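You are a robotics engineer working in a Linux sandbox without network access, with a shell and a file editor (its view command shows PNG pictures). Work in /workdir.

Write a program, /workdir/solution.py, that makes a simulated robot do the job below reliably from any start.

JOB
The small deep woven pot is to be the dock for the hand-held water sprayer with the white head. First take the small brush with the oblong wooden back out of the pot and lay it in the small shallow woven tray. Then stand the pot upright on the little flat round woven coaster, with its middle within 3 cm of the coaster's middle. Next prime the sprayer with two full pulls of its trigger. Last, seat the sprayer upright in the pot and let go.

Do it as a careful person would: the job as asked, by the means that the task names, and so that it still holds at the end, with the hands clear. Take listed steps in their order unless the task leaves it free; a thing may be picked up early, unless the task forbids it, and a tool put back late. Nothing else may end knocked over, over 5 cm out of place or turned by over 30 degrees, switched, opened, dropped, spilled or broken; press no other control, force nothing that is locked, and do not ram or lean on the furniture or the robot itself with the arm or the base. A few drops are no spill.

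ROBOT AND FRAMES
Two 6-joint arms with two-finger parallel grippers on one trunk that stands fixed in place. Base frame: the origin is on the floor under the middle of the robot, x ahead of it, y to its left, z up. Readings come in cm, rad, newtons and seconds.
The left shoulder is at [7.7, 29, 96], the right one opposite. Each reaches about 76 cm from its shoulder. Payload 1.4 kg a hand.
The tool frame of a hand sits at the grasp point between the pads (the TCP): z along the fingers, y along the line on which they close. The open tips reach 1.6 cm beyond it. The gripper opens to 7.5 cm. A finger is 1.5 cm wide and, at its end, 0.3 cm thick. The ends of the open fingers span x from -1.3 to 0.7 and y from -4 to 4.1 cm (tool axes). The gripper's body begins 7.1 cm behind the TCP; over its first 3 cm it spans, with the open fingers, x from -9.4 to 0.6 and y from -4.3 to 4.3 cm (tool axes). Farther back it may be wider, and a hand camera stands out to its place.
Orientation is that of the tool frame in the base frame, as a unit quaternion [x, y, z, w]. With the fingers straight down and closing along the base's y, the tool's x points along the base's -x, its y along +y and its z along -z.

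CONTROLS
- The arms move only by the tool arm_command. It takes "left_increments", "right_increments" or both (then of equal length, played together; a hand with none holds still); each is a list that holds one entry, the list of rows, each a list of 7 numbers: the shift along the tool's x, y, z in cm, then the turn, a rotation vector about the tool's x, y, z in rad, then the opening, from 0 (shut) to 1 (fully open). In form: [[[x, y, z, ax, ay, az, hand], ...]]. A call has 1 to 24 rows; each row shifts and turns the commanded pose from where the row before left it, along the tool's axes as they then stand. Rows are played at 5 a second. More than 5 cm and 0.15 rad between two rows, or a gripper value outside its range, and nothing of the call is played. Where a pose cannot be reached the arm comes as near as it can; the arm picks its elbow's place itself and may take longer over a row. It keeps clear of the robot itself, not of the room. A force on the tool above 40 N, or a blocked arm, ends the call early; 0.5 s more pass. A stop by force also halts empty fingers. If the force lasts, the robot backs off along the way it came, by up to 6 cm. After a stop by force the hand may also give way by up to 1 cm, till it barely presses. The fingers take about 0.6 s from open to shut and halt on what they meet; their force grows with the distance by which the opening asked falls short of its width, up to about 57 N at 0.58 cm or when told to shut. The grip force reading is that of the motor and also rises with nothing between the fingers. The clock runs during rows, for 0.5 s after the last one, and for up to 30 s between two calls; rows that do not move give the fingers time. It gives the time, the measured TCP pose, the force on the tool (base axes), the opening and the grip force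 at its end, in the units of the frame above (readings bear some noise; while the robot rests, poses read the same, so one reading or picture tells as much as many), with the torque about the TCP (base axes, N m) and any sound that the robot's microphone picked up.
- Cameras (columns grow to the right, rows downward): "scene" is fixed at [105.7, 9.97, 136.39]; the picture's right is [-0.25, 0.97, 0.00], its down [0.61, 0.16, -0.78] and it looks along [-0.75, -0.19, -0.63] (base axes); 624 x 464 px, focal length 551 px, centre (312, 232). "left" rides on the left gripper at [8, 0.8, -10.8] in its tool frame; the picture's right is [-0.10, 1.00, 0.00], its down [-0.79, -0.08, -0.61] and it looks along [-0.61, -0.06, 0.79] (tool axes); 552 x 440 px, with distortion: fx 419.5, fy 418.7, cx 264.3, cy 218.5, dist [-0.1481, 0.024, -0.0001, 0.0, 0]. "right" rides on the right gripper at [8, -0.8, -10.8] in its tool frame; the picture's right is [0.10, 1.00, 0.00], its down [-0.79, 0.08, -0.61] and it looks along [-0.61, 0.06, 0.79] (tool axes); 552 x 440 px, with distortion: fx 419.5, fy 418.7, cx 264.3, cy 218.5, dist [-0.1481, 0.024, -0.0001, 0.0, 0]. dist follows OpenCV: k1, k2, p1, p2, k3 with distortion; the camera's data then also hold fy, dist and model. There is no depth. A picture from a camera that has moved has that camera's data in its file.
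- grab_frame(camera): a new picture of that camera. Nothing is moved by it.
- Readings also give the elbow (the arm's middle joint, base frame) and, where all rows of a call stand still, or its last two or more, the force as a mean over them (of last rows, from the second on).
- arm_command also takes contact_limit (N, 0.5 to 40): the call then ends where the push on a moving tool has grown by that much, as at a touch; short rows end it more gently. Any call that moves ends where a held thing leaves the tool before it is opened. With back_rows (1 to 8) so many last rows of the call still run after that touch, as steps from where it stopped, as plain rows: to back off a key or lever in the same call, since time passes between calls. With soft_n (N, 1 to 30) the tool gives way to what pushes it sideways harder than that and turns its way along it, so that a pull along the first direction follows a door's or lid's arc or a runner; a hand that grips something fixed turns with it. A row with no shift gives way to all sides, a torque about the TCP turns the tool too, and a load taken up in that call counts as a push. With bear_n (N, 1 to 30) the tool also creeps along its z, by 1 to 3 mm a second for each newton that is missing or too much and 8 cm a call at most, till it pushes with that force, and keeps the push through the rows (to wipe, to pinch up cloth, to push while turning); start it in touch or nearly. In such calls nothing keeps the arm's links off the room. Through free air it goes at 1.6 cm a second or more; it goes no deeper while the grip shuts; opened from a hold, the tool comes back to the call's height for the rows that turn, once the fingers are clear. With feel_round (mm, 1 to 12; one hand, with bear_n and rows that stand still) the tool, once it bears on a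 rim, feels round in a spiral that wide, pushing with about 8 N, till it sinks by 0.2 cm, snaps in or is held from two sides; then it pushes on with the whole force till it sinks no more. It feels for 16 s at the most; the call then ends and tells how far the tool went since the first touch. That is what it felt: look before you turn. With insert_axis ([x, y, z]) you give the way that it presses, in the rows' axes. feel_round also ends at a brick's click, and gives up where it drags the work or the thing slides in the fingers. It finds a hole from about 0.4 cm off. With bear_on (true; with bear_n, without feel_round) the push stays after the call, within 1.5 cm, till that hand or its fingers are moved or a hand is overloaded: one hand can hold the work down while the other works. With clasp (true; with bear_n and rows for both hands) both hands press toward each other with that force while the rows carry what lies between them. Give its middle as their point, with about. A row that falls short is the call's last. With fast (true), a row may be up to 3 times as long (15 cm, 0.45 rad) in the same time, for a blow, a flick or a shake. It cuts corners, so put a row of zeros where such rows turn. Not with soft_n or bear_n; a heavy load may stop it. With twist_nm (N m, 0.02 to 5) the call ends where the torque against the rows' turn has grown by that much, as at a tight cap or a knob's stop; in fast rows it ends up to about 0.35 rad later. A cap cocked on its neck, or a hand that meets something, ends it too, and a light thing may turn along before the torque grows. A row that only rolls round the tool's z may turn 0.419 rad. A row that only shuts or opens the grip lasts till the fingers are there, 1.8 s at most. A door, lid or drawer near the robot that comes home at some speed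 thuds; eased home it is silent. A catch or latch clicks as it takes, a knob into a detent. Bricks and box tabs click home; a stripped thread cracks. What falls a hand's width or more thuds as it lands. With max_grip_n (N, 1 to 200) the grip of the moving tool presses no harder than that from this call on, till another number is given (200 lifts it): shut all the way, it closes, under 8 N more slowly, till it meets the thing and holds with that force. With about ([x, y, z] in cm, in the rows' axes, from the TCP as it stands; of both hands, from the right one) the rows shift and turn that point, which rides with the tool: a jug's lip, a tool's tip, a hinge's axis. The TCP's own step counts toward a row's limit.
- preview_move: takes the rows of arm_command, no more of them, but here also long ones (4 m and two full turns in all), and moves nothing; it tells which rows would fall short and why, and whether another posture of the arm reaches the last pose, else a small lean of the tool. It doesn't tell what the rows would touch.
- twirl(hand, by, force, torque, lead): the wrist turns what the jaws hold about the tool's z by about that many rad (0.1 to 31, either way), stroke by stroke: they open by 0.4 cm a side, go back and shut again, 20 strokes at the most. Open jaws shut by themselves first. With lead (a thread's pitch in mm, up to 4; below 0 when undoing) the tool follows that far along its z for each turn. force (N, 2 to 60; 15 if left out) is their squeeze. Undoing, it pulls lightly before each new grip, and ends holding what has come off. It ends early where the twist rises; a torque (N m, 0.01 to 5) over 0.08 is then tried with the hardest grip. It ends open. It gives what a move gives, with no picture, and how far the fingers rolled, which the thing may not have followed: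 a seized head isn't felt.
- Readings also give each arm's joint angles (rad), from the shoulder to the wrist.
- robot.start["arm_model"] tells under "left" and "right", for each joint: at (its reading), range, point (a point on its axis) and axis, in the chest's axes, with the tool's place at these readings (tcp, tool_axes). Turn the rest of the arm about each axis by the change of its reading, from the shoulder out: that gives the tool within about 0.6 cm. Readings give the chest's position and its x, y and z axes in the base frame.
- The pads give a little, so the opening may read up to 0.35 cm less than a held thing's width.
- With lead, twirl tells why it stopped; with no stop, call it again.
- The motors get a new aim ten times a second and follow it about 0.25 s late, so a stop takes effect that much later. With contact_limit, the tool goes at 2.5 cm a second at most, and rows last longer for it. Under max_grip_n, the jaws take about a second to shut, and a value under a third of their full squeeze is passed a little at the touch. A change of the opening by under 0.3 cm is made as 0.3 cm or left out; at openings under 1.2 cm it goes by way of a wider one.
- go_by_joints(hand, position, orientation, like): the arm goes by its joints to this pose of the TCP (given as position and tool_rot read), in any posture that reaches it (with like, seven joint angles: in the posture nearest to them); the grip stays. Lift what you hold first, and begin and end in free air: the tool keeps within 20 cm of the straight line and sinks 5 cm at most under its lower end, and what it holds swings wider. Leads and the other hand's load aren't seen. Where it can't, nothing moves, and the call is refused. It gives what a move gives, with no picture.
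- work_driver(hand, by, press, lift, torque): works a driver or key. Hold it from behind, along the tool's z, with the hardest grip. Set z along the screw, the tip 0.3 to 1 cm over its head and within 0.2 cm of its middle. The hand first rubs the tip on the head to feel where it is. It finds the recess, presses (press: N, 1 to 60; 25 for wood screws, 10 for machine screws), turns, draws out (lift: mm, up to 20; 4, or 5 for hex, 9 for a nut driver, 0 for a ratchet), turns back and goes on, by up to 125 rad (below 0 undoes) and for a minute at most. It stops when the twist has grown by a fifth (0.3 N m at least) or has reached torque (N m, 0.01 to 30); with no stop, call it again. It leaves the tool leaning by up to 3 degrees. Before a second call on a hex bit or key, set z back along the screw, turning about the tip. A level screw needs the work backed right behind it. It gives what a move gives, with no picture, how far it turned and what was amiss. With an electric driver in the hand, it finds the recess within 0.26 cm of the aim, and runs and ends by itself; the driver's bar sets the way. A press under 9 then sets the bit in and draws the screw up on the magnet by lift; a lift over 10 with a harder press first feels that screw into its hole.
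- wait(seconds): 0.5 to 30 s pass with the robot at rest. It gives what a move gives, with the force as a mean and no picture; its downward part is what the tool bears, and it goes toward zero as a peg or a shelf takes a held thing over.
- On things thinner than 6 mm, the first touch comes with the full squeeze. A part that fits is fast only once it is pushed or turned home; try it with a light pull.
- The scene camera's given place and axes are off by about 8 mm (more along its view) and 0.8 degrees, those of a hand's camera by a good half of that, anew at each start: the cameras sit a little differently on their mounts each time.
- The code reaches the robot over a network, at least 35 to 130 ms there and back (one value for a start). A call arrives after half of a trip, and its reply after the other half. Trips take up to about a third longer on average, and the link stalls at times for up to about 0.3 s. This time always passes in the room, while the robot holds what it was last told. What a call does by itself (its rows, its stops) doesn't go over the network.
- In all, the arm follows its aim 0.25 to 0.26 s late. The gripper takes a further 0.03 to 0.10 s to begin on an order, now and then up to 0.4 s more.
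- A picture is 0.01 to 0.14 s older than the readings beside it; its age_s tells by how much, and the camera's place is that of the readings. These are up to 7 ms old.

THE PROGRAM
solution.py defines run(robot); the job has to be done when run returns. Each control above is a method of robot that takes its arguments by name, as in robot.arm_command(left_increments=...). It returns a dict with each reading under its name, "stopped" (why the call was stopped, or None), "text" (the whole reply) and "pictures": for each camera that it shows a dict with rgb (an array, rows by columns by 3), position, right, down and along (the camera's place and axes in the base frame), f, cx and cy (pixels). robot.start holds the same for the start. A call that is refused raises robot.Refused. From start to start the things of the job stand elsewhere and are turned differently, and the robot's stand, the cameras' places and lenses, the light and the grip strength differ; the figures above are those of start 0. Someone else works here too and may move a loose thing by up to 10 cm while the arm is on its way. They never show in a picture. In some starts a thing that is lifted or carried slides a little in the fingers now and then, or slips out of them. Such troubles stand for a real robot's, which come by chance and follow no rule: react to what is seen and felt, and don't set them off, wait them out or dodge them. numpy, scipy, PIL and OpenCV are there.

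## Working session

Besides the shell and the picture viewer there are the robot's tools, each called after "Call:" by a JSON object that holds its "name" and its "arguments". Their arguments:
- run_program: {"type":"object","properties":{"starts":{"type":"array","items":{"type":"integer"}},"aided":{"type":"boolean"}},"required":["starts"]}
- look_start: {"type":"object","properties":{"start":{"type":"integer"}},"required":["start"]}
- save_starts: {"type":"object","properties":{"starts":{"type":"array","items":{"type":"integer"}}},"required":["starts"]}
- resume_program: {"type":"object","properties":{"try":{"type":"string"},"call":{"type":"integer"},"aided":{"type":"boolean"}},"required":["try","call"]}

Start 0 reads:
clock: 0.0
left_position: [30.27, 13.81, 102.1]
left_tool_rot: [0.002, 1.0, -0.004, -0.001]
left_ft_force: [-0.3, 0.0, -0.7]
left_torque: [-0.01, -0.01, 0.01]
left_opening: 7.5
left_finger_force: 0.0
left_joint angles: [0.511, 0.23, 0.0, 1.405, 1.503, 1.562, 0.508]
left_elbow: [13.0, 26.1, 121.7]
right_position: [25.72, -9.24, 102.03]
right_tool_rot: [-0.002, 1.0, -0.001, 0.002]
right_ft_force: [-0.7, -0.4, -0.7]
right_torque: [0.03, 0.0, 0.01]
right_opening: 7.5
right_finger_force: 0.1
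right_joint angles: [0.712, 0.187, 0.0, 1.459, 1.492, 1.574, 0.709]
right_elbow: [11.21, -25.5, 121.9]
chest position: [0.01, 0.01, 96.01]
chest axes: [[1.0, 0.0, 0.0], [0.0, 1.0, 0.0], [0.0, 0.0, 1.0]]
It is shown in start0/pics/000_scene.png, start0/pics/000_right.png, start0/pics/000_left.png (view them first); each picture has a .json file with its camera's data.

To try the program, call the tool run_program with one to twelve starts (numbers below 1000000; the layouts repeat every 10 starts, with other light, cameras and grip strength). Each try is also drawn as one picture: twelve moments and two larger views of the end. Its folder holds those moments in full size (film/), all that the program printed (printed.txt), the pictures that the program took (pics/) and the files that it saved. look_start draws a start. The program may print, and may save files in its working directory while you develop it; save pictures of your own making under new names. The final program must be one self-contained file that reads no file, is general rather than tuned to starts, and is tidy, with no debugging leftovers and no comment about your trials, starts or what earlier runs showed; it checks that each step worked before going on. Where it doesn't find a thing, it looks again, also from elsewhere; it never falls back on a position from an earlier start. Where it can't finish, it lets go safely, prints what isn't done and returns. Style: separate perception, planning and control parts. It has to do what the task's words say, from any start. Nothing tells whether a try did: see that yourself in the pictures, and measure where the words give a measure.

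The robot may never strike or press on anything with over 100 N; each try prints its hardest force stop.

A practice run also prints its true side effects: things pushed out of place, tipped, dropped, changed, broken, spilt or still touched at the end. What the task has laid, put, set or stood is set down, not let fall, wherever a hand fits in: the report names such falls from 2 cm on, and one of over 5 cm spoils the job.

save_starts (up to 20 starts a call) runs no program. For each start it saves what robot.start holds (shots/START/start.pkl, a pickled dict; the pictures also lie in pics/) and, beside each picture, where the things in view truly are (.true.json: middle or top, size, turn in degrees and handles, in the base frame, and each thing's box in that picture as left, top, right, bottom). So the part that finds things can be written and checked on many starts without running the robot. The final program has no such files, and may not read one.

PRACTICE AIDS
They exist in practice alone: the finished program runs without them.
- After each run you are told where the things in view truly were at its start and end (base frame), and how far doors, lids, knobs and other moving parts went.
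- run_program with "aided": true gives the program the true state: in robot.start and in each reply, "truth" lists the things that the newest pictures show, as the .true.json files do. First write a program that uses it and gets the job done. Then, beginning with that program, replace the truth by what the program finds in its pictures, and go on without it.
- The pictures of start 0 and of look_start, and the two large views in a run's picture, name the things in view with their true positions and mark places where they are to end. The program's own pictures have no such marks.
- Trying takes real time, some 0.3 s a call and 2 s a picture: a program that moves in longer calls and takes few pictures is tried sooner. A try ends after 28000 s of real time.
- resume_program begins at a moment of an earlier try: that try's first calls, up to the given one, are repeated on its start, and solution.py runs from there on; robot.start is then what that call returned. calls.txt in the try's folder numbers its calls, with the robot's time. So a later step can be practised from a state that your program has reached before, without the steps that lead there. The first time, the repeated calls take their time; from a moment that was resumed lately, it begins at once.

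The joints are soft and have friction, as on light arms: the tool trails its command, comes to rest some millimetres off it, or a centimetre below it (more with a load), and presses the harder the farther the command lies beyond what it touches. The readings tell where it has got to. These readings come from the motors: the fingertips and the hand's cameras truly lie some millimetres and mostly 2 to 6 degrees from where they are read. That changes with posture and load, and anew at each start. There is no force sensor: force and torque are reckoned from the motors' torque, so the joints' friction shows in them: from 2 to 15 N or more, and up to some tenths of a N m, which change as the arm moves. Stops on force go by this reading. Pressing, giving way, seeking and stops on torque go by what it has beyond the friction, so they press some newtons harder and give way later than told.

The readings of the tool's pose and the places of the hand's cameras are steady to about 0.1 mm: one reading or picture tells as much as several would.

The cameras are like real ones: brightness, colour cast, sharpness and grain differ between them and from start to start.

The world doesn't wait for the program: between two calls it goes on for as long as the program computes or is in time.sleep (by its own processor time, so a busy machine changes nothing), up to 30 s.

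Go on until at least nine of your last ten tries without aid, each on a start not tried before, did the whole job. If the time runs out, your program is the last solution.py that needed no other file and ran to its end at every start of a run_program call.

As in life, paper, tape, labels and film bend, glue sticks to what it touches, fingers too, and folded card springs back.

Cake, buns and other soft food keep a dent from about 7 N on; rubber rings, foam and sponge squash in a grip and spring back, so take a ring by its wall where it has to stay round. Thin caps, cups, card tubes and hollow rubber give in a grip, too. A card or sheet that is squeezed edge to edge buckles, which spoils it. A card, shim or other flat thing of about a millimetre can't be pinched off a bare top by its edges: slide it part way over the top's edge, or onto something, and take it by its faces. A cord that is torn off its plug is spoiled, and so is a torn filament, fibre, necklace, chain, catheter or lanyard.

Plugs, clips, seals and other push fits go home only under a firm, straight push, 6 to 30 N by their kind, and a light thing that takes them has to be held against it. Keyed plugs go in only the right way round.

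```bash
cd /workdir; ls -laR . | head -50; cat start0/pics/*.json; nproc; free -g; python3 -c "import sys, numpy, scipy, cv2, PIL; print(sys.version, numpy.__version__, scipy.__version__, cv2.__version__)"; pip list 2>/dev/null
```

```text
.:
total 16
drwxr-xr-x  4 agent agent 4096 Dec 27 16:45 .
drwxr-xr-x 22 root  root  4096 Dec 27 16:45 ..
drwxr-xr-x  2 agent agent 4096 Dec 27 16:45 pics
drwxr-xr-x  3 agent agent 4096 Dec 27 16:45 start0

./pics:
total 8
drwxr-xr-x 2 agent agent 4096 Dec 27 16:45 .
drwxr-xr-x 4 agent agent 4096 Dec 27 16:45 ..

./start0:
total 12
drwxr-xr-x 3 agent agent 4096 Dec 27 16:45 .
drwxr-xr-x 4 agent agent 4096 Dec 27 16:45 ..
drwxr-xr-x 2 agent agent 4096 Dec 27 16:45 pics

./start0/pics:
total 1176
drwxr-xr-x 2 agent agent   4096 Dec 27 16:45 .
drwxr-xr-x 3 agent agent   4096 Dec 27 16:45 ..
-rw-r--r-- 1 agent agent    271 Jan  1  1970 000_left.json
-rw-r--r-- 1 agent agent 390769 Jan  1  1970 000_left.png
-rw-r--r-- 1 agent agent    270 Jan  1  1970 000_right.json
-rw-r--r-- 1 agent agent 355999 Jan  1  1970 000_right.png
-rw-r--r-- 1 agent agent    195 Jan  1  1970 000_scene.json
-rw-r--r-- 1 agent agent 430324 Jan  1  1970 000_scene.png
{"position": [22.28, 14.67, 112.95], "right": [0.1016, 0.9948, -0.009], "down": [0.7877, -0.075, 0.6116], "along": [0.6077, -0.0692, -0.7912], "f": 419.5, "cx": 264.3, "cy": 218.5, "fy": 418.7, "dist": [-0.1481, 0.024, -0.0001, 0.0, 0], "model": "radial", "age_s": 0.029}{"position": [17.75, -9.98, 112.76], "right": [-0.1001, 0.995, -0.0019], "down": [0.7847, 0.0802, 0.6147], "along": [0.6118, 0.0601, -0.7887], "f": 419.5, "cx": 264.3, "cy": 218.5, "fy": 418.7, "dist": [-0.1481, 0.024, -0.0001, 0.0, 0], "model": "radial", "age_s": 0.03}{"position": [105.7, 9.97, 136.39], "right": [-0.2488, 0.9686, 0.0], "down":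 [0.6105, 0.1568, -0.7763], "along": [-0.7519, -0.1931, -0.6303], "f": 550.6, "cx": 312.0, "cy": 232.0, "age_s": 0.021}2
               total        used        free      shared  buff/cache   available
Mem:               3           0           3           0           0           3
Swap:              0           0           0
3.13.15 (main, Aug  5 2026, 12:25:43) [GCC 15.3.0] 2.3.5 1.16.1 4.12.0
```

View /workdir/start0/pics/000_scene.png

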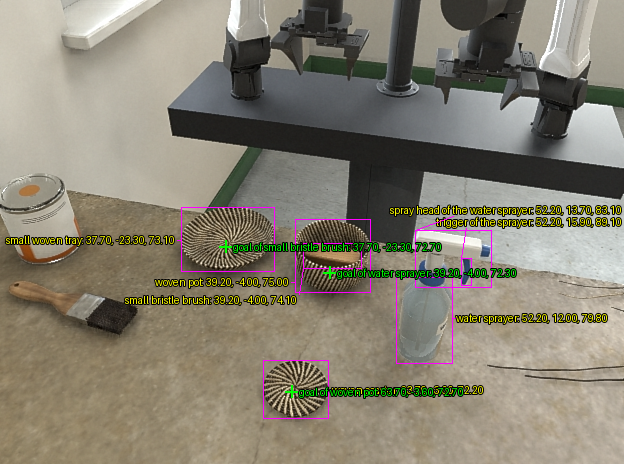

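View /workdir/start0/pics/000_right.png

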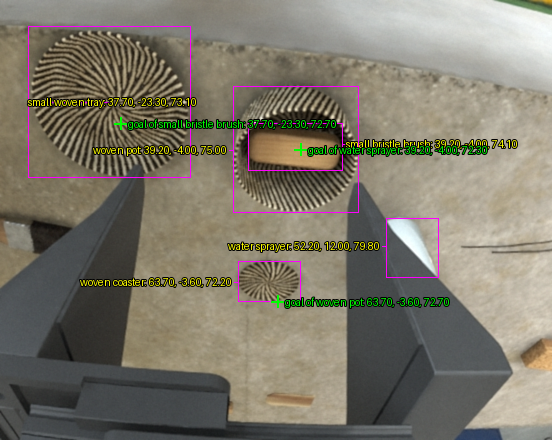

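View /workdir/start0/pics/000_left.png

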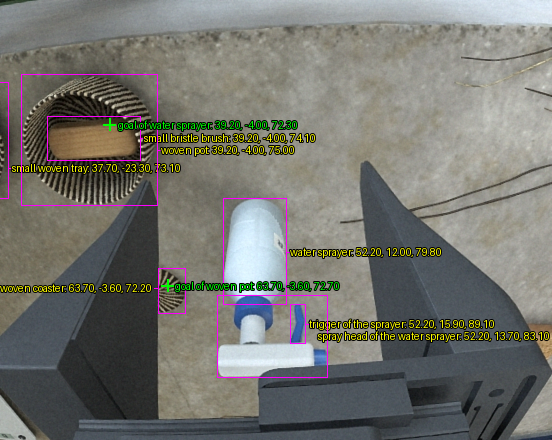

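Call:
{"name": "save_starts", "arguments": {"starts": [0,1,2,3,4,5,6,7,8,9,10,11,12,13,14,15,16,17,18,19]}}

```text
shots/0: start.pkl, pics/000_scene.true.json, pics/000_right.true.json, pics/000_left.true.json
shots/1: start.pkl, pics/000_scene.true.json, pics/000_right.true.json, pics/000_left.true.json
shots/2: start.pkl, pics/000_scene.true.json, pics/000_right.true.json, pics/000_left.true.json
shots/3: start.pkl, pics/000_scene.true.json, pics/000_right.true.json, pics/000_left.true.json
shots/4: start.pkl, pics/000_scene.true.json, pics/000_right.true.json, pics/000_left.true.json
shots/5: start.pkl, pics/000_scene.true.json, pics/000_right.true.json, pics/000_left.true.json
shots/6: start.pkl, pics/000_scene.true.json, pics/000_right.true.json, pics/000_left.true.json
shots/7: start.pkl, pics/000_scene.true.json, pics/000_right.true.json, pics/000_left.true.json
shots/8: start.pkl, pics/000_scene.true.json, pics/000_right.true.json, pics/000_left.true.json
shots/9: start.pkl, pics/000_scene.true.json, pics/000_right.true.json, pics/000_left.true.json
shots/10: start.pkl, pics/000_scene.true.json, pics/000_right.true.json, pics/000_left.true.json
shots/11: start.pkl, pics/000_scene.true.json, pics/000_right.true.json, pics/000_left.true.json
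shots/12: start.pkl, pics/000_scene.true.json, pics/000_right.true.json, pics/000_left.true.json
shots/13: start.pkl, pics/000_scene.true.json, pics/000_right.true.json, pics/000_left.true.json
shots/14: start.pkl, pics/000_scene.true.json, pics/000_right.true.json, pics/000_left.true.json
shots/15: start.pkl, pics/000_scene.true.json, pics/000_right.true.json, pics/000_left.true.json
shots/16: start.pkl, pics/000_scene.true.json, pics/000_right.true.json, pics/000_left.true.json
shots/17: start.pkl, pics/000_scene.true.json, pics/000_right.true.json, pics/000_left.true.json
shots/18: start.pkl, pics/000_scene.true.json, pics/000_right.true.json, pics/000_left.true.json
shots/19: start.pkl, pics/000_scene.true.json, pics/000_right.true.json, pics/000_left.true.json
```

```bash
cd /workdir; ls -R shots/0; cat shots/0/pics/000_scene.true.json; echo; python3 -c "
import pickle,numpy as np
d=pickle.load(open('shots/0/start.pkl','rb'))
for k,v in d.items():
    if k=='pictures':
        for c,p in v.items():
            print(c,{a:(b if a!='rgb' else b.shape) for a,b in p.items()})
    else: print(k,repr(v))
"
```

```text
shots/0:
pics
start.pkl

shots/0/pics:
000_left.json
000_left.png
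000_left.true.json
000_right.json
000_right.png
000_right.true.json
000_scene.json
000_scene.png
000_scene.true.json
{"time_s": 0.0, "things": [{"name": "small bristle brush", "centre": [39.2, -4.0, 74.1], "size": [9.5, 3.6, 3.4], "yaw": -90.0, "tilt": 0, "foot_top_z": [72.4, 75.8], "box": [303, 243, 361, 268]}, {"name": "small woven tray", "centre": [37.7, -23.3, 73.1], "size": [16.6, 16.3, 2.2], "yaw": -164.0, "tilt": 0, "foot_top_z": [72.0, 74.2], "box": [181, 207, 274, 271]}, {"name": "woven pot", "centre": [39.2, -4.0, 75.0], "size": [12.3, 12.1, 5.9], "yaw": -90.0, "tilt": 0, "foot_top_z": [72.0, 77.9], "box": [295, 219, 370, 292]}, {"name": "woven coaster", "centre": [63.7, -3.6, 72.2], "size": [9.2, 9.2, 0.4], "yaw": 13.0, "tilt": 0, "foot_top_z": [72.0, 72.4], "box": [263, 360, 328, 418]}, {"name": "trigger of the sprayer", "centre": [52.2, 15.9, 89.1], "handles": [[52.2, 16.6, 88.6]], "moves": "turns", "axis": [-1.0, 0.0, 0.0], "pivot": [52.2, 15.5, 91.6], "now": -0.0, "shut_open": [0.0, 20.0], "box": [461, 258, 471, 285]}, {"name": "water sprayer", "centre": [52.2, 12.0, 79.8], "size": [6.4, 6.4, 15.6], "yaw": -90.0, "tilt": 0, "foot_top_z": [72.0, 87.6], "box": [396, 277, 452, 363]}, {"name": "woven pot", "top": [39.2, -4.0, 72.3], "size": [9.4, 9.4], "yaw": -90.0}, {"name": "spray head of the water sprayer", "centre": [52.2, 13.7, 83.1], "size": [9.0, 3.6, 20.6], "yaw": -90.0, "tilt": 0, "foot_top_z": [72.8, 93.4], "box": [415, 230, 491, 287]}]}
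stopped None
text 'clock: 0.0\nleft_position: [30.27, 13.81, 102.1]\nleft_tool_rot: [0.002, 1.0, -0.004, -0.001]\nleft_ft_force: [-0.3, 0.0, -0.7]\nleft_torque: [-0.01, -0.01, 0.01]\nleft_opening: 7.5\nleft_finger_force: 0.0\nleft_joint angles: [0.511, 0.23, 0.0, 1.405, 1.503, 1.562, 0.508]\nleft_elbow: [13.0, 26.1, 121.7]\nright_position: [25.72, -9.24, 102.03]\nright_tool_rot: [-0.002, 1.0, -0.001, 0.002]\nright_ft_force: [-0.7, -0.4, -0.7]\nright_torque: [0.03, 0.0, 0.01]\nright_opening: 7.5\nright_finger_force: 0.1\nright_joint angles: [0.712, 0.187, 0.0, 1.459, 1.492, 1.574, 0.709]\nright_elbow: [11.21, -25.5, 121.9]\nchest position: [0.01, 0.01, 96.01]\nchest axes: [[1.0, 0.0, 0.0], [0.0, 1.0, 0.0], [0.0, 0.0, 1.0]]'
clock 0.0
left_position [30.27, 13.81, 102.1]
left_tool_rot [0.002, 1.0, -0.004, -0.001]
left_ft_force [-0.3, 0.0, -0.7]
left_torque [-0.01, -0.01, 0.01]
left_opening 7.5
left_finger_force 0.0
left_joint angles [0.511, 0.23, 0.0, 1.405, 1.503, 1.562, 0.508]
left_elbow [13.0, 26.1, 121.7]
right_position [25.72, -9.24, 102.03]
right_tool_rot [-0.002, 1.0, -0.001, 0.002]
right_ft_force [-0.7, -0.4, -0.7]
right_torque [0.03, 0.0, 0.01]
right_opening 7.5
right_finger_force 0.1
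right_joint angles [0.712, 0.187, 0.0, 1.459, 1.492, 1.574, 0.709]
right_elbow [11.21, -25.5, 121.9]
chest position [0.01, 0.01, 96.01]
chest axes [[1.0, 0.0, 0.0], [0.0, 1.0, 0.0], [0.0, 0.0, 1.0]]
scene {'position': array([105.7 ,   9.97, 136.39]), 'right': array([-0.2488,  0.9686,  0.    ]), 'down': array([ 0.6105,  0.1568, -0.7763]), 'along': array([-0.7519, -0.1931, -0.6303]), 'f': 550.6, 'cx': 312.0, 'cy': 232.0, 'age_s': 0.021, 'rgb': (464, 624, 3)}
right {'position': array([ 17.75,  -9.98, 112.76]), 'right': array([-0.1001,  0.995 , -0.0019]), 'down': array([0.7847, 0.0802, 0.6147]), 'along': array([ 0.6118,  0.0601, -0.7887]), 'f': 419.5, 'cx': 264.3, 'cy': 218.5, 'fy': 418.7, 'dist': array([-1.481e-01,  2.400e-02, -1.000e-04,  0.000e+00,  0.000e+00]), 'model': 'radial', 'age_s': 0.03, 'rgb': (440, 552, 3)}
left {'position': array([ 22.28,  14.67, 112.95]), 'right': array([ 0.1016,  0.9948, -0.009 ]), 'down': array([ 0.7877, -0.075 ,  0.6116]), 'along': array([ 0.6077, -0.0692, -0.7912]), 'f': 419.5, 'cx': 264.3, 'cy': 218.5, 'fy': 418.7, 'dist': array([-1.481e-01,  2.400e-02, -1.000e-04,  0.000e+00,  0.000e+00]), 'model': 'radial', 'age_s': 0.029, 'rgb': (440, 552, 3)}
arm_model {'left': {'at': [0.51103, 0.22986, 0.0, 1.40551, 1.50308, 1.56259, 0.50702], 'range': [[-2.58309, 3.01942], [-1.53589, 2.05949], [0.0, 0.0], [0.03491, 3.05433], [-1.53589, 1.53589], [0.03491, 3.10669], [-2.05949, 2.05949]], 'point': [[6.0, 30.0, -4.09], [7.74, 29.02, 0.0], [7.74, 29.02, 0.0], [12.99, 26.08, 25.71], [34.66, 13.93, 30.11], [38.12, 11.99, 22.72], [34.67, 13.89, 19.18]], 'axis': [[0.0, 0.0, -1.0], [0.489, 0.8723, 0.0], [0.0, 0.0, 0.0], [0.489, 0.8723, 0.0], [0.489, 0.8723, 0.0], [0.8723, -0.489, 0.0032], [0.0013, 0.0087, 1.0]], 'slides': [False, False, False, False, False,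 False, False], 'tcp': [30.26, 13.8, 6.09], 'tool_axes': [[-1.0, 0.0039, 0.0012], [0.0039, 1.0, -0.0087], [-0.0013, -0.0087, -1.0]]}, 'right': {'at': [0.71262, 0.18658, 0.0, 1.45997, 1.49313, 1.57411, 0.70948], 'range': [[-2.58309, 3.01942], [-1.53589, 2.05949], [0.0, 0.0], [0.03491, 3.05433], [-1.53589, 1.53589], [0.03491, 3.10669], [-2.05949, 2.05949]], 'point': [[6.0, -30.0, -4.09], [7.51, -28.69, 0.0], [7.51, -28.69, 0.0], [11.22, -25.49, 25.94], [30.04, -9.22, 30.07], [33.05, -6.63, 22.68], [30.07, -9.22, 19.14]], 'axis': [[0.0, 0.0, 1.0], [-0.6538, 0.7566, 0.0], [0.0, 0.0, 0.0], [-0.6538, 0.7566, 0.0], [-0.6538, 0.7566, 0.0], [-0.7566, -0.6538, -0.002], [0.0037, -0.0012, -1.0]], 'slides': [False, False, False, False, False, False, False], 'tcp': [25.72, -9.24, 6.03], 'tool_axes': [[-1.0, -0.0032, -0.0037], [-0.0032, 1.0, -0.0012], [0.0037, -0.0012, -1.0]]}}
```

```bash
cd /workdir; mkdir -p view; python3 -c "
import pickle,numpy as np,cv2
for n,(a,b) in enumerate([(0,6),(6,12),(12,18)]):
    ims=[]
    for s in range(a,b):
        d=pickle.load(open(f'shots/{s}/start.pkl','rb'))
        im=d['pictures']['scene']['rgb'].copy()
        cv2.putText(im,str(s),(5,25),0,1,(255,0,0),2)
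        ims.append(im)
    rows=[np.hstack(ims[i:i+3]) for i in (0,3)]
    cv2.imwrite(f'view/scenes{n}.png',np.vstack(rows)[:,:,::-1])
"
```

```text
(no output)
```

View /workdir/view/scenes0.png

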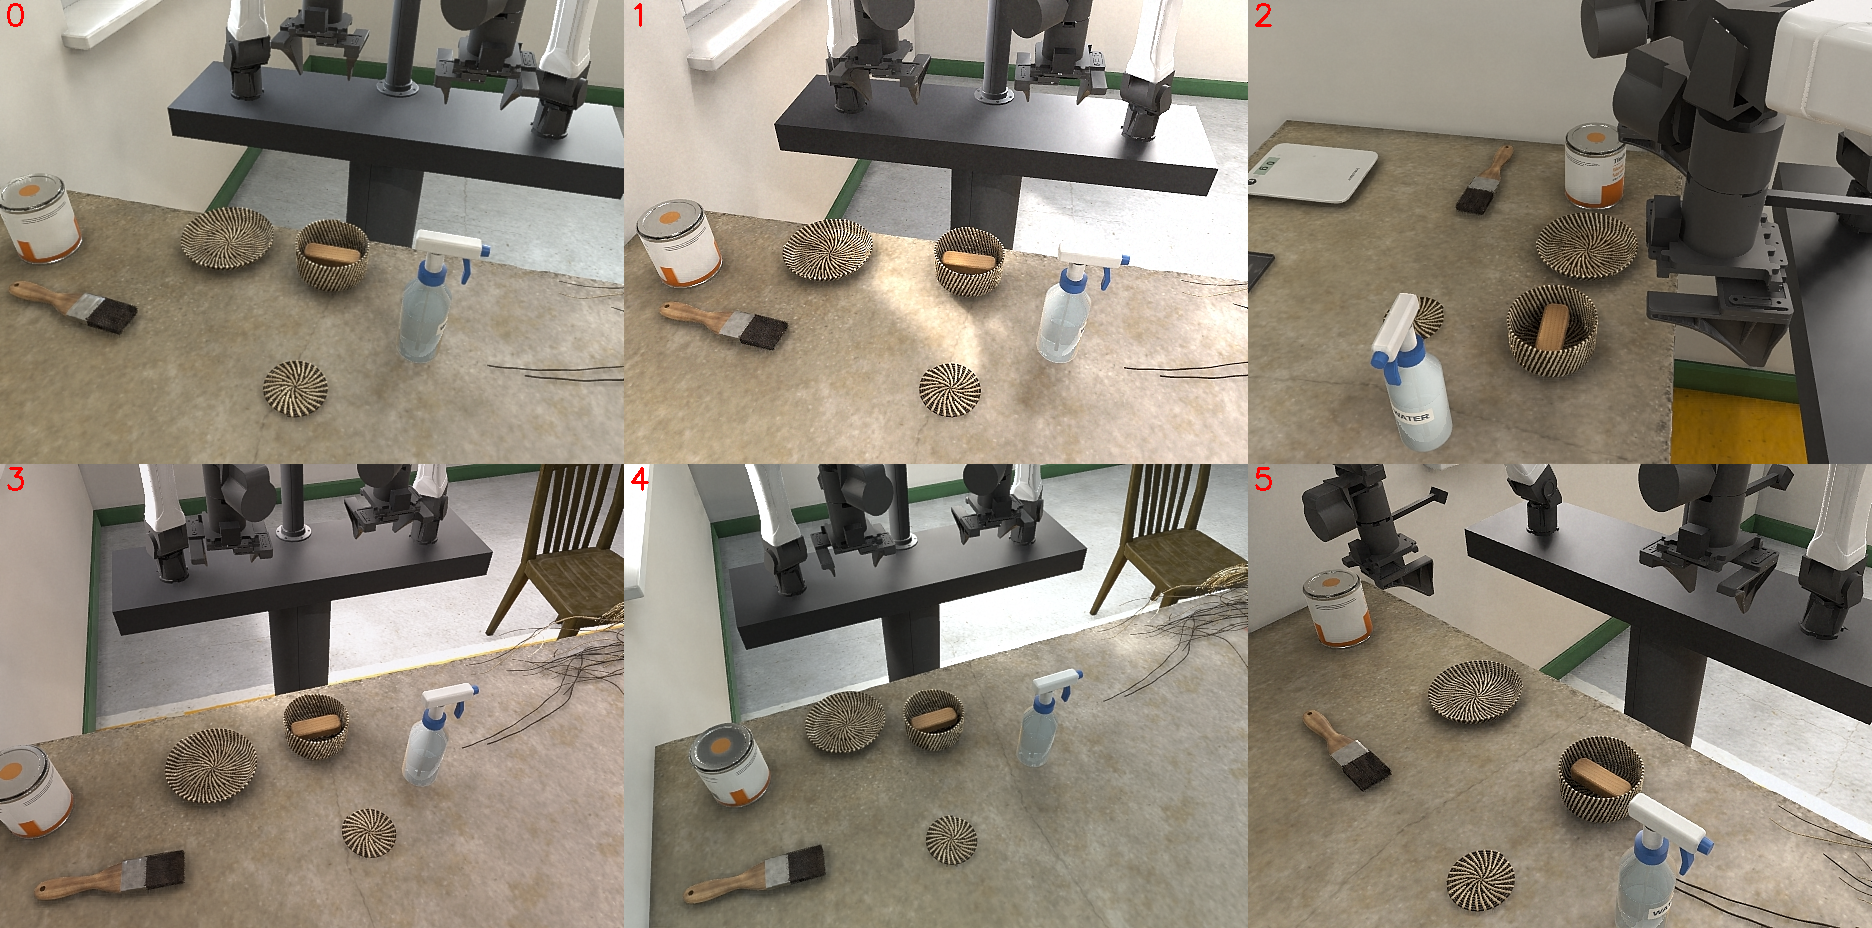

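View /workdir/view/scenes1.png

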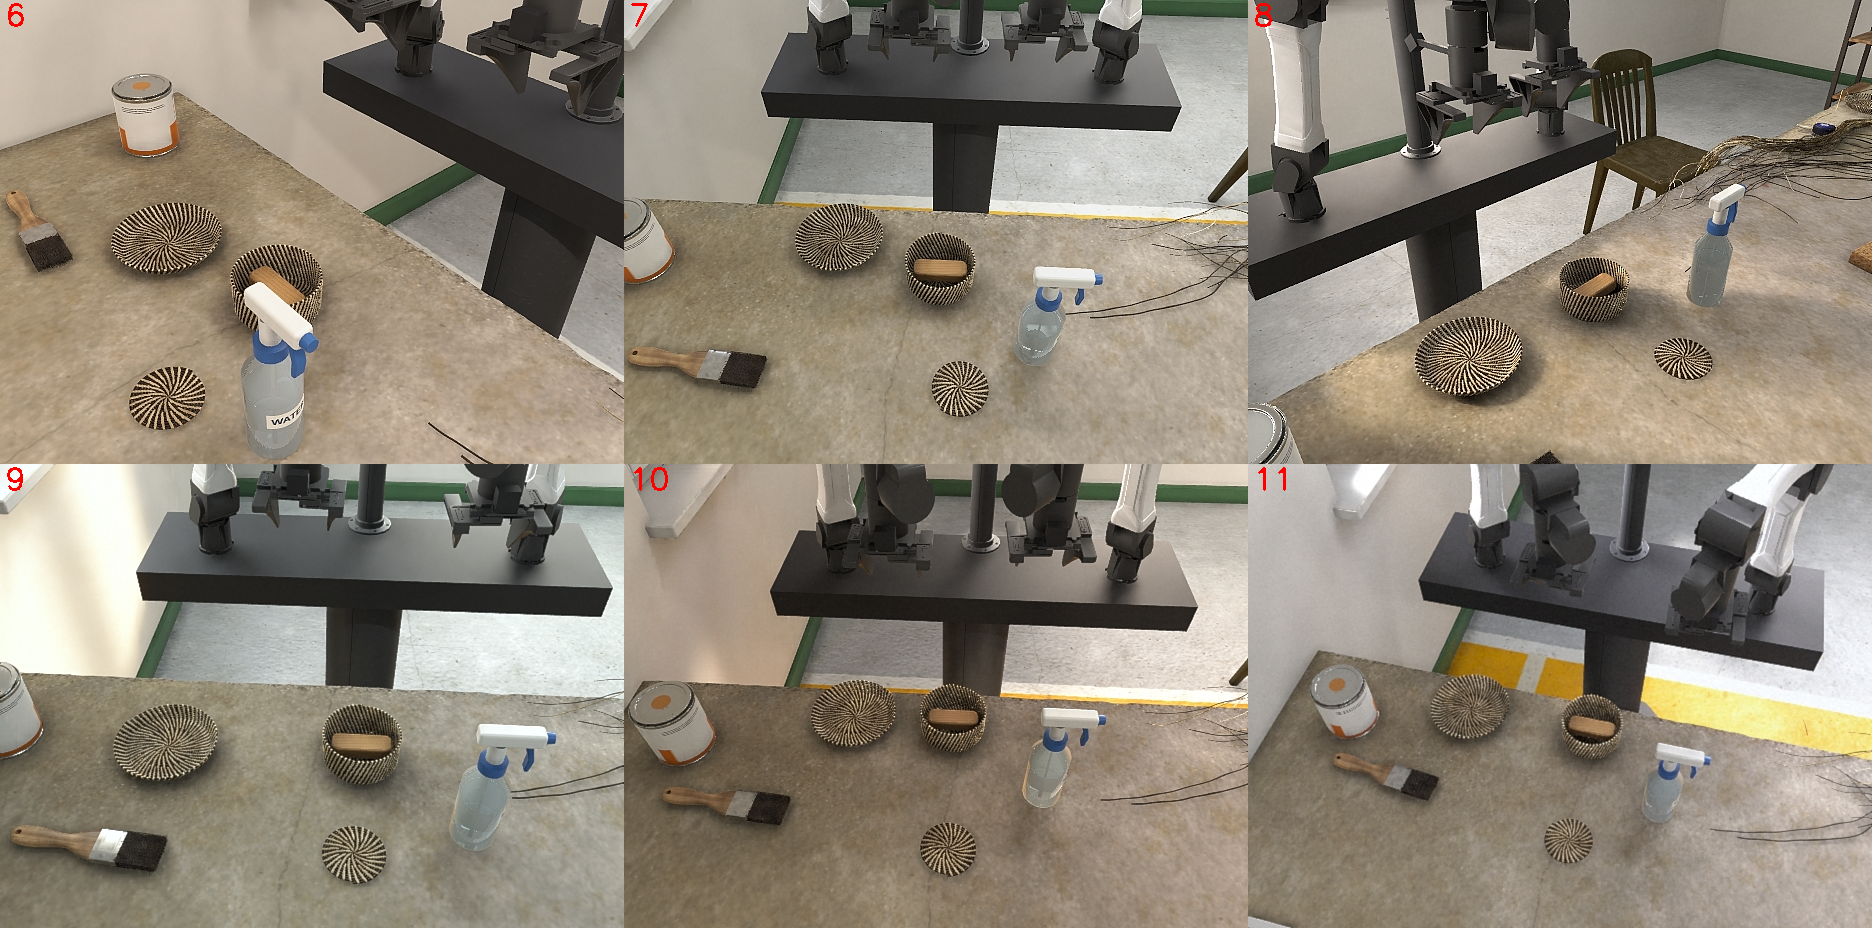

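```bash
cd /workdir; python3 -c "
import json,pickle
for s in range(20):
    d=pickle.load(open(f'shots/{s}/start.pkl','rb'))
    t=json.load(open(f'shots/{s}/pics/000_scene.true.json'))['things']
    p=d['pictures']['scene']
    print('==',s,'L',d['left_position'],'R',d['right_position'],'chest',d['chest position'],'cam',p['position'],p['along'],p['f'])
    if s<11:
      for x in t:
        print('   ',{k:v for k,v in x.items() if k not in('box','tilt','moves')})
"
```

```text
== 0 L [30.27, 13.81, 102.1] R [25.72, -9.24, 102.03] chest [0.01, 0.01, 96.01] cam [105.7    9.97 136.39] [-0.7519 -0.1931 -0.6303] 550.6
    {'name': 'small bristle brush', 'centre': [39.2, -4.0, 74.1], 'size': [9.5, 3.6, 3.4], 'yaw': -90.0, 'foot_top_z': [72.4, 75.8]}
    {'name': 'small woven tray', 'centre': [37.7, -23.3, 73.1], 'size': [16.6, 16.3, 2.2], 'yaw': -164.0, 'foot_top_z': [72.0, 74.2]}
    {'name': 'woven pot', 'centre': [39.2, -4.0, 75.0], 'size': [12.3, 12.1, 5.9], 'yaw': -90.0, 'foot_top_z': [72.0, 77.9]}
    {'name': 'woven coaster', 'centre': [63.7, -3.6, 72.2], 'size': [9.2, 9.2, 0.4], 'yaw': 13.0, 'foot_top_z': [72.0, 72.4]}
    {'name': 'trigger of the sprayer', 'centre': [52.2, 15.9, 89.1], 'handles': [[52.2, 16.6, 88.6]], 'axis': [-1.0, 0.0, 0.0], 'pivot': [52.2, 15.5, 91.6], 'now': -0.0, 'shut_open': [0.0, 20.0]}
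    {'name': 'water sprayer', 'centre': [52.2, 12.0, 79.8], 'size': [6.4, 6.4, 15.6], 'yaw': -90.0, 'foot_top_z': [72.0, 87.6]}
    {'name': 'woven pot', 'top': [39.2, -4.0, 72.3], 'size': [9.4, 9.4], 'yaw': -90.0}
    {'name': 'spray head of the water sprayer', 'centre': [52.2, 13.7, 83.1], 'size': [9.0, 3.6, 20.6], 'yaw': -90.0, 'foot_top_z': [72.8, 93.4]}
== 1 L [24.94, 10.85, 102.03] R [29.96, -14.18, 101.98] chest [-0.01, -0.0, 96.02] cam [102.84   8.91 139.95] [-0.7375 -0.1378 -0.6612] 517.0
    {'name': 'small bristle brush', 'centre': [38.1, 1.0, 74.1], 'size': [9.5, 3.6, 3.4], 'yaw': -90.0, 'foot_top_z': [72.4, 75.8]}
    {'name': 'small woven tray', 'centre': [38.0, -25.3, 73.1], 'size': [16.6, 16.3, 2.2], 'yaw': -1.0, 'foot_top_z': [72.0, 74.2]}
    {'name': 'woven pot', 'centre': [38.1, 1.0, 75.0], 'size': [12.3, 12.1, 5.9], 'yaw': -90.0, 'foot_top_z': [72.0, 77.9]}
    {'name': 'woven coaster', 'centre': [61.7, 1.9, 72.2], 'size': [9.2, 9.2, 0.4], 'yaw': -115.0, 'foot_top_z': [72.0, 72.4]}
    {'name': 'trigger of the sprayer', 'centre': [51.1, 20.9, 89.1], 'handles': [[51.1, 21.6, 88.6]], 'axis': [-1.0, 0.0, 0.0], 'pivot': [51.1, 20.5, 91.6], 'now': -0.0, 'shut_open': [0.0, 20.0]}
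    {'name': 'water sprayer', 'centre': [51.1, 17.0, 79.8], 'size': [6.4, 6.4, 15.6], 'yaw': -90.0, 'foot_top_z': [72.0, 87.6]}
    {'name': 'woven pot', 'top': [38.1, 1.0, 72.3], 'size': [9.4, 9.4], 'yaw': -90.0}
    {'name': 'spray head of the water sprayer', 'centre': [51.1, 18.7, 83.1], 'size': [9.0, 3.6, 20.6], 'yaw': -90.0, 'foot_top_z': [72.8, 93.4]}
    {'name': 'lid', 'centre': [46.0, -49.0, 83.9], 'size': [10.5, 10.5, 0.4], 'yaw': -90.0, 'foot_top_z': [83.8, 84.1]}
== 2 L [26.09, 7.53, 102.09] R [29.45, -15.66, 102.06] chest [-0.0, -0.01, 95.99] cam [ 35.86  46.54 141.23] [ 0.1215 -0.7594 -0.6391] 637.4
    {'name': 'small bristle brush', 'centre': [47.0, -11.8, 74.1], 'size': [9.5, 3.6, 3.4], 'yaw': -90.0, 'foot_top_z': [72.4, 75.8]}
    {'name': 'small woven tray', 'centre': [45.0, -32.4, 73.1], 'size': [16.6, 16.3, 2.2], 'yaw': 90.0, 'foot_top_z': [72.0, 74.2]}
    {'name': 'woven pot', 'centre': [47.0, -11.8, 75.0], 'size': [12.3, 12.1, 5.9], 'yaw': -90.0, 'foot_top_z': [72.0, 77.9]}
    {'name': 'woven coaster', 'centre': [67.9, -13.2, 72.2], 'size': [9.2, 9.2, 0.4], 'yaw': -130.0, 'foot_top_z': [72.0, 72.4]}
    {'name': 'trigger of the sprayer', 'centre': [60.0, 8.1, 89.1], 'handles': [[60.0, 8.8, 88.6]], 'axis': [-1.0, 0.0, 0.0], 'pivot': [60.0, 7.7, 91.6], 'now': -0.0, 'shut_open': [0.0, 20.0]}
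    {'name': 'water sprayer', 'centre': [60.0, 4.2, 79.8], 'size': [6.4, 6.4, 15.6], 'yaw': -90.0, 'foot_top_z': [72.0, 87.6]}
    {'name': 'woven pot', 'top': [47.0, -11.8, 72.3], 'size': [9.4, 9.4], 'yaw': -90.0}
    {'name': 'spray head of the water sprayer', 'centre': [60.0, 5.9, 83.1], 'size': [9.0, 3.6, 20.6], 'yaw': -90.0, 'foot_top_z': [72.8, 93.4]}
    {'name': 'lid', 'centre': [46.0, -49.0, 83.9], 'size': [10.5, 10.5, 0.4], 'yaw': -90.0, 'foot_top_z': [83.8, 84.1]}
    {'name': 'wood varnish tin', 'centre': [46.0, -49.0, 77.8], 'size': [10.6, 10.6, 11.7], 'yaw': -90.0, 'foot_top_z': [72.0, 83.7]}
== 3 L [26.12, 7.59, 102.13] R [27.82, -18.45, 101.94] chest [0.01, -0.02, 96.0] cam [105.46 -25.13 148.2 ] [-0.6596  0.1871 -0.728 ] 496.1
    {'name': 'small bristle brush', 'centre': [48.0, -9.0, 74.1], 'size': [9.5, 3.6, 3.4], 'yaw': -90.0, 'foot_top_z': [72.4, 75.8]}
    {'name': 'small woven tray', 'centre': [50.3, -29.3, 73.1], 'size': [16.6, 16.3, 2.2], 'yaw': -66.0, 'foot_top_z': [72.0, 74.2]}
    {'name': 'woven pot', 'centre': [48.0, -9.0, 75.0], 'size': [12.3, 12.1, 5.9], 'yaw': -90.0, 'foot_top_z': [72.0, 77.9]}
    {'name': 'woven coaster', 'centre': [69.9, -5.9, 72.2], 'size': [9.2, 9.2, 0.4], 'yaw': -134.0, 'foot_top_z': [72.0, 72.4]}
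    {'name': 'trigger of the sprayer', 'centre': [61.0, 10.9, 89.1], 'handles': [[61.0, 11.6, 88.6]], 'axis': [-1.0, 0.0, 0.0], 'pivot': [61.0, 10.5, 91.6], 'now': -0.0, 'shut_open': [0.0, 20.0]}
    {'name': 'water sprayer', 'centre': [61.0, 7.0, 79.8], 'size': [6.4, 6.4, 15.6], 'yaw': -90.0, 'foot_top_z': [72.0, 87.6]}
    {'name': 'woven pot', 'top': [48.0, -9.0, 72.3], 'size': [9.4, 9.4], 'yaw': -90.0}
    {'name': 'spray head of the water sprayer', 'centre': [61.0, 8.7, 83.1], 'size': [9.0, 3.6, 20.6], 'yaw': -90.0, 'foot_top_z': [72.8, 93.4]}
== 4 L [26.2, 7.8, 102.04] R [27.53, -18.75, 101.95] chest [-0.01, -0.01, 96.0] cam [105.08 -29.57 149.16] [-0.6339  0.24   -0.7352] 473.1
    {'name': 'small bristle brush', 'centre': [47.0, -10.2, 74.1], 'size': [9.5, 3.6, 3.4], 'yaw': -90.0, 'foot_top_z': [72.4, 75.8]}
    {'name': 'small woven tray', 'centre': [39.5, -27.1, 73.1], 'size': [16.6, 16.3, 2.2], 'yaw': 92.0, 'foot_top_z': [72.0, 74.2]}
    {'name': 'woven pot', 'centre': [47.0, -10.2, 75.0], 'size': [12.3, 12.1, 5.9], 'yaw': -90.0, 'foot_top_z': [72.0, 77.9]}
    {'name': 'woven coaster', 'centre': [71.1, -15.9, 72.2], 'size': [9.2, 9.2, 0.4], 'yaw': 167.0, 'foot_top_z': [72.0, 72.4]}
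    {'name': 'trigger of the sprayer', 'centre': [60.0, 9.7, 89.1], 'handles': [[60.0, 10.4, 88.6]], 'axis': [-1.0, 0.0, 0.0], 'pivot': [60.0, 9.3, 91.6], 'now': -0.0, 'shut_open': [0.0, 20.0]}
    {'name': 'water sprayer', 'centre': [60.0, 5.8, 79.8], 'size': [6.4, 6.4, 15.6], 'yaw': -90.0, 'foot_top_z': [72.0, 87.6]}
    {'name': 'woven pot', 'top': [47.0, -10.2, 72.3], 'size': [9.4, 9.4], 'yaw': -90.0}
    {'name': 'spray head of the water sprayer', 'centre': [60.0, 7.5, 83.1], 'size': [9.0, 3.6, 20.6], 'yaw': -90.0, 'foot_top_z': [72.8, 93.4]}
    {'name': 'lid', 'centre': [46.0, -49.0, 83.9], 'size': [10.5, 10.5, 0.4], 'yaw': -90.0, 'foot_top_z': [83.8, 84.1]}
    {'name': 'wood varnish tin', 'centre': [46.0, -49.0, 77.8], 'size': [10.6, 10.6, 11.7], 'yaw': -90.0, 'foot_top_z': [72.0, 83.7]}
== 5 L [32.13, 22.89, 102.0] R [39.84, -30.04, 88.38] chest [0.01, 0.0, 96.01] cam [ 95.95  50.76 142.08] [-0.5845 -0.4965 -0.6418] 593.6
    {'name': 'small bristle brush', 'centre': [47.0, 16.5, 74.1], 'size': [9.5, 3.6, 3.4], 'yaw': -90.0, 'foot_top_z': [72.4, 75.8]}
    {'name': 'small woven tray', 'centre': [43.3, -13.7, 73.1], 'size': [16.6, 16.3, 2.2], 'yaw': -148.0, 'foot_top_z': [72.0, 74.2]}
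    {'name': 'woven pot', 'centre': [47.0, 16.5, 75.0], 'size': [12.3, 12.1, 5.9], 'yaw': -90.0, 'foot_top_z': [72.0, 77.9]}
    {'name': 'woven coaster', 'centre': [68.6, 13.4, 72.2], 'size': [9.2, 9.2, 0.4], 'yaw': -164.0, 'foot_top_z': [72.0, 72.4]}
    {'name': 'trigger of the sprayer', 'centre': [60.0, 36.4, 89.1], 'handles': [[60.0, 37.1, 88.6]], 'axis': [-1.0, 0.0, 0.0], 'pivot': [60.0, 36.0, 91.6], 'now': -0.0, 'shut_open': [0.0, 20.0]}
    {'name': 'water sprayer', 'centre': [60.0, 32.5, 79.8], 'size': [6.4, 6.4, 15.6], 'yaw': -90.0, 'foot_top_z': [72.0, 87.6]}
    {'name': 'woven pot', 'top': [47.0, 16.5, 72.3], 'size': [9.4, 9.4], 'yaw': -90.0}
    {'name': 'lid', 'centre': [46.0, -49.0, 83.9], 'size': [10.5, 10.5, 0.4], 'yaw': -90.0, 'foot_top_z': [83.8, 84.1]}
    {'name': 'wood varnish tin', 'centre': [46.0, -49.0, 77.8], 'size': [10.6, 10.6, 11.7], 'yaw': -90.0, 'foot_top_z': [72.0, 83.7]}
    {'name': 'spray head of the water sprayer', 'centre': [60.0, 34.2, 83.1], 'size': [9.0, 3.6, 20.6], 'yaw': -90.0, 'foot_top_z': [72.8, 93.4]}
    {'name': 'paint brush', 'centre': [66.0, -21.5, 72.8], 'size': [22.0, 5.1, 1.7], 'yaw': 85.0, 'foot_top_z': [72.0, 73.7], 'handles': [[65.4, -27.9, 72.8]]}
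    {'name': 'whole vine', 'centre': [45.1, 51.3, 72.4], 'corners': [[53.1, 27.1, 72.1], [39.8, 74.7, 72.3], [39.8, 74.7, 72.3], [53.1, 27.1, 72.1]], 'top_z': 73.0}
    {'name': 'whole vine', 'centre': [46.2, 52.0, 72.4], 'corners': [[53.6, 32.3, 72.1], [34.9, 69.5, 72.5], [34.9, 69.5, 72.5], [53.6, 32.3, 72.1]], 'top_z': 72.8}
== 6 L [26.33, 7.6, 102.07] R [28.26, -17.62, 102.01] chest [0.0, -0.0, 96.01] cam [ 92.24  41.48 135.74] [-0.5191 -0.5933 -0.6152] 637.4
    {'name': 'small bristle brush', 'centre': [54.6, -9.0, 74.1], 'size': [9.5, 3.6, 3.4], 'yaw': -90.0, 'foot_top_z': [72.4, 75.8]}
    {'name': 'small woven tray', 'centre': [59.3, -30.2, 73.1], 'size': [16.6, 16.3, 2.2], 'yaw': -170.0, 'foot_top_z': [72.0, 74.2]}
    {'name': 'woven pot', 'centre': [54.6, -9.0, 75.0], 'size': [12.3, 12.1, 5.9], 'yaw': -90.0, 'foot_top_z': [72.0, 77.9]}
    {'name': 'woven coaster', 'centre': [74.1, -5.2, 72.2], 'size': [9.2, 9.2, 0.4], 'yaw': -151.0, 'foot_top_z': [72.0, 72.4]}
    {'name': 'trigger of the sprayer', 'centre': [67.6, 10.9, 89.1], 'handles': [[67.6, 11.6, 88.6]], 'axis': [-1.0, 0.0, 0.0], 'pivot': [67.6, 10.5, 91.6], 'now': -0.0, 'shut_open': [0.0, 20.0]}
    {'name': 'water sprayer', 'centre': [67.6, 7.0, 79.8], 'size': [6.4, 6.4, 15.6], 'yaw': -90.0, 'foot_top_z': [72.0, 87.6]}
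    {'name': 'woven pot', 'top': [54.6, -9.0, 72.3], 'size': [9.4, 9.4], 'yaw': -90.0}
    {'name': 'spray head of the water sprayer', 'centre': [67.6, 8.7, 83.1], 'size': [9.0, 3.6, 20.6], 'yaw': -90.0, 'foot_top_z': [72.8, 93.4]}
== 7 L [25.03, 11.3, 101.97] R [25.5, -9.95, 102.01] chest [-0.0, -0.02, 96.0] cam [107.22  -1.53 149.57] [-0.6472 -0.037  -0.7614] 518.9
    {'name': 'small bristle brush', 'centre': [52.0, -3.9, 74.1], 'size': [9.5, 3.6, 3.4], 'yaw': -90.0, 'foot_top_z': [72.4, 75.8]}
    {'name': 'small woven tray', 'centre': [44.3, -23.5, 73.1], 'size': [16.6, 16.3, 2.2], 'yaw': 112.0, 'foot_top_z': [72.0, 74.2]}
    {'name': 'woven pot', 'centre': [52.0, -3.9, 75.0], 'size': [12.3, 12.1, 5.9], 'yaw': -90.0, 'foot_top_z': [72.0, 77.9]}
    {'name': 'woven coaster', 'centre': [72.4, 0.2, 72.2], 'size': [9.2, 9.2, 0.4], 'yaw': -28.0, 'foot_top_z': [72.0, 72.4]}
    {'name': 'trigger of the sprayer', 'centre': [65.0, 16.0, 89.1], 'handles': [[65.0, 16.7, 88.6]], 'axis': [-1.0, 0.0, 0.0], 'pivot': [65.0, 15.6, 91.6], 'now': -0.0, 'shut_open': [0.0, 20.0]}
    {'name': 'water sprayer', 'centre': [65.0, 12.1, 79.8], 'size': [6.4, 6.4, 15.6], 'yaw': -90.0, 'foot_top_z': [72.0, 87.6]}
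    {'name': 'woven pot', 'top': [52.0, -3.9, 72.3], 'size': [9.4, 9.4], 'yaw': -90.0}
    {'name': 'spray head of the water sprayer', 'centre': [65.0, 13.8, 83.1], 'size': [9.0, 3.6, 20.6], 'yaw': -90.0, 'foot_top_z': [72.8, 93.4]}
== 8 L [25.49, 9.98, 101.9] R [25.7, -9.37, 102.03] chest [-0.01, -0.0, 96.0] cam [ 94.57 -54.72 132.03] [-0.607   0.5948 -0.5271] 519.8
    {'name': 'small bristle brush', 'centre': [47.0, 1.9, 74.1], 'size': [9.5, 3.6, 3.4], 'yaw': -90.0, 'foot_top_z': [72.4, 75.8]}
    {'name': 'small woven tray', 'centre': [43.6, -22.7, 73.1], 'size': [16.6, 16.3, 2.2], 'yaw': -8.0, 'foot_top_z': [72.0, 74.2]}
    {'name': 'woven pot', 'centre': [47.0, 1.9, 75.0], 'size': [12.3, 12.1, 5.9], 'yaw': -90.0, 'foot_top_z': [72.0, 77.9]}
    {'name': 'woven coaster', 'centre': [66.3, 2.2, 72.2], 'size': [9.2, 9.2, 0.4], 'yaw': -152.0, 'foot_top_z': [72.0, 72.4]}
    {'name': 'trigger of the sprayer', 'centre': [60.0, 21.8, 89.1], 'handles': [[60.0, 22.5, 88.6]], 'axis': [-1.0, 0.0, 0.0], 'pivot': [60.0, 21.4, 91.6], 'now': -0.0, 'shut_open': [0.0, 20.0]}
    {'name': 'water sprayer', 'centre': [60.0, 17.9, 79.8], 'size': [6.4, 6.4, 15.6], 'yaw': -90.0, 'foot_top_z': [72.0, 87.6]}
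    {'name': 'woven pot', 'top': [47.0, 1.9, 72.3], 'size': [9.4, 9.4], 'yaw': -90.0}
    {'name': 'spray head of the water sprayer', 'centre': [60.0, 19.6, 83.1], 'size': [9.0, 3.6, 20.6], 'yaw': -90.0, 'foot_top_z': [72.8, 93.4]}
== 9 L [29.5, 15.47, 102.04] R [25.02, -10.73, 102.04] chest [0.01, -0.02, 96.0] cam [110.27  -3.61 146.07] [-0.7199 -0.0459 -0.6925] 596.7
    {'name': 'small bristle brush', 'centre': [47.0, -0.6, 74.1], 'size': [9.5, 3.6, 3.4], 'yaw': -90.0, 'foot_top_z': [72.4, 75.8]}
    {'name': 'small woven tray', 'centre': [46.9, -31.9, 73.1], 'size': [16.6, 16.3, 2.2], 'yaw': -36.0, 'foot_top_z': [72.0, 74.2]}
    {'name': 'woven pot', 'centre': [47.0, -0.6, 75.0], 'size': [12.3, 12.1, 5.9], 'yaw': -90.0, 'foot_top_z': [72.0, 77.9]}
    {'name': 'woven coaster', 'centre': [64.7, -1.4, 72.2], 'size': [9.2, 9.2, 0.4], 'yaw': 11.0, 'foot_top_z': [72.0, 72.4]}
    {'name': 'trigger of the sprayer', 'centre': [60.0, 19.3, 89.1], 'handles': [[60.0, 20.0, 88.6]], 'axis': [-1.0, 0.0, 0.0], 'pivot': [60.0, 18.9, 91.6], 'now': -0.0, 'shut_open': [0.0, 20.0]}
    {'name': 'water sprayer', 'centre': [60.0, 15.4, 79.8], 'size': [6.4, 6.4, 15.6], 'yaw': -90.0, 'foot_top_z': [72.0, 87.6]}
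    {'name': 'woven pot', 'top': [47.0, -0.6, 72.3], 'size': [9.4, 9.4], 'yaw': -90.0}
    {'name': 'spray head of the water sprayer', 'centre': [60.0, 17.1, 83.1], 'size': [9.0, 3.6, 20.6], 'yaw': -90.0, 'foot_top_z': [72.8, 93.4]}
    {'name': 'whole vine', 'centre': [45.1, 41.3, 72.4], 'corners': [[53.1, 17.1, 72.1], [39.8, 64.7, 72.3], [39.8, 64.7, 72.3], [53.1, 17.1, 72.1]], 'top_z': 73.0}
    {'name': 'whole vine', 'centre': [46.2, 42.0, 72.4], 'corners': [[53.6, 22.3, 72.1], [34.9, 59.5, 72.5], [34.9, 59.5, 72.5], [53.6, 22.3, 72.1]], 'top_z': 72.8}
    {'name': 'peeled vine', 'centre': [30.6, 47.6, 72.1], 'corners': [[34.3, 42.4, 72.1], [28.5, 51.0, 72.1], [26.9, 50.7, 72.1], [34.3, 42.4, 72.1]], 'top_z': 72.1}
== 10 L [25.78, 9.1, 102.01] R [29.96, -14.48, 101.97] chest [0.0, 0.0, 96.0] cam [ 99.22  -2.07 147.88] [-0.6709 -0.0363 -0.7406] 507.7
    {'name': 'small bristle brush', 'centre': [39.2, -4.0, 74.1], 'size': [9.5, 3.6, 3.4], 'yaw': -90.0, 'foot_top_z': [72.4, 75.8]}
    {'name': 'small woven tray', 'centre': [37.7, -23.3, 73.1], 'size': [16.6, 16.3, 2.2], 'yaw': -164.0, 'foot_top_z': [72.0, 74.2]}
    {'name': 'woven pot', 'centre': [39.2, -4.0, 75.0], 'size': [12.3, 12.1, 5.9], 'yaw': -90.0, 'foot_top_z': [72.0, 77.9]}
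    {'name': 'woven coaster', 'centre': [63.7, -3.6, 72.2], 'size': [9.2, 9.2, 0.4], 'yaw': 13.0, 'foot_top_z': [72.0, 72.4]}
    {'name': 'trigger of the sprayer', 'centre': [52.2, 15.9, 89.1], 'handles': [[52.2, 16.6, 88.6]], 'axis': [-1.0, 0.0, 0.0], 'pivot': [52.2, 15.5, 91.6], 'now': -0.0, 'shut_open': [0.0, 20.0]}
    {'name': 'water sprayer', 'centre': [52.2, 12.0, 79.8], 'size': [6.4, 6.4, 15.6], 'yaw': -90.0, 'foot_top_z': [72.0, 87.6]}
    {'name': 'woven pot', 'top': [39.2, -4.0, 72.3], 'size': [9.4, 9.4], 'yaw': -90.0}
    {'name': 'spray head of the water sprayer', 'centre': [52.2, 13.7, 83.1], 'size': [9.0, 3.6, 20.6], 'yaw': -90.0, 'foot_top_z': [72.8, 93.4]}
== 11 L [28.46, 17.22, 101.99] R [25.6, -9.58, 101.95] chest [-0.01, 0.01, 95.99] cam [108.47  12.6  183.5 ] [-0.5678 -0.146  -0.8101] 637.4
== 12 L [25.96, 8.61, 102.02] R [29.33, -15.8, 102.07] chest [-0.0, 0.0, 96.0] cam [107.67 -25.2  143.93] [-0.7034  0.1611 -0.6923] 490.8
== 13 L [26.62, 5.37, 102.14] R [30.11, -14.77, 102.12] chest [-0.0, -0.0, 96.02] cam [100.58  -1.63 152.31] [-0.5982 -0.1115 -0.7935] 527.4
== 14 L [25.91, 8.91, 102.04] R [27.23, -19.24, 101.97] chest [-0.01, -0.0, 96.01] cam [106.02 -42.8  142.  ] [-0.6527  0.3785 -0.6563] 474.7
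== 15 L [30.11, 25.42, 101.96] R [39.82, -29.71, 88.4] chest [-0.0, 0.01, 96.0] cam [106.62 -18.48 147.96] [-0.6507  0.293  -0.7005] 585.1
== 16 L [26.81, 5.65, 102.09] R [30.11, -15.16, 102.38] chest [-0.01, 0.0, 95.98] cam [116.36  -5.94 142.39] [-0.7269 -0.0697 -0.6832] 533.2
== 17 L [25.23, 10.47, 101.98] R [29.55, -15.4, 102.0] chest [-0.0, -0.02, 96.0] cam [110.24  26.73 132.72] [-0.7188 -0.3708 -0.5881] 565.7
== 18 L [30.22, 14.42, 101.97] R [26.3, -7.53, 102.02] chest [-0.01, -0.01, 96.0] cam [113.51 -13.74 134.28] [-0.7967  0.1567 -0.5838] 515.8
== 19 L [26.01, 8.02, 102.07] R [25.53, -9.8, 102.06] chest [0.01, -0.0, 96.01] cam [1.1800e+02 6.0000e-02 1.3377e+02] [-0.8248 -0.1025 -0.5561] 580.6
```

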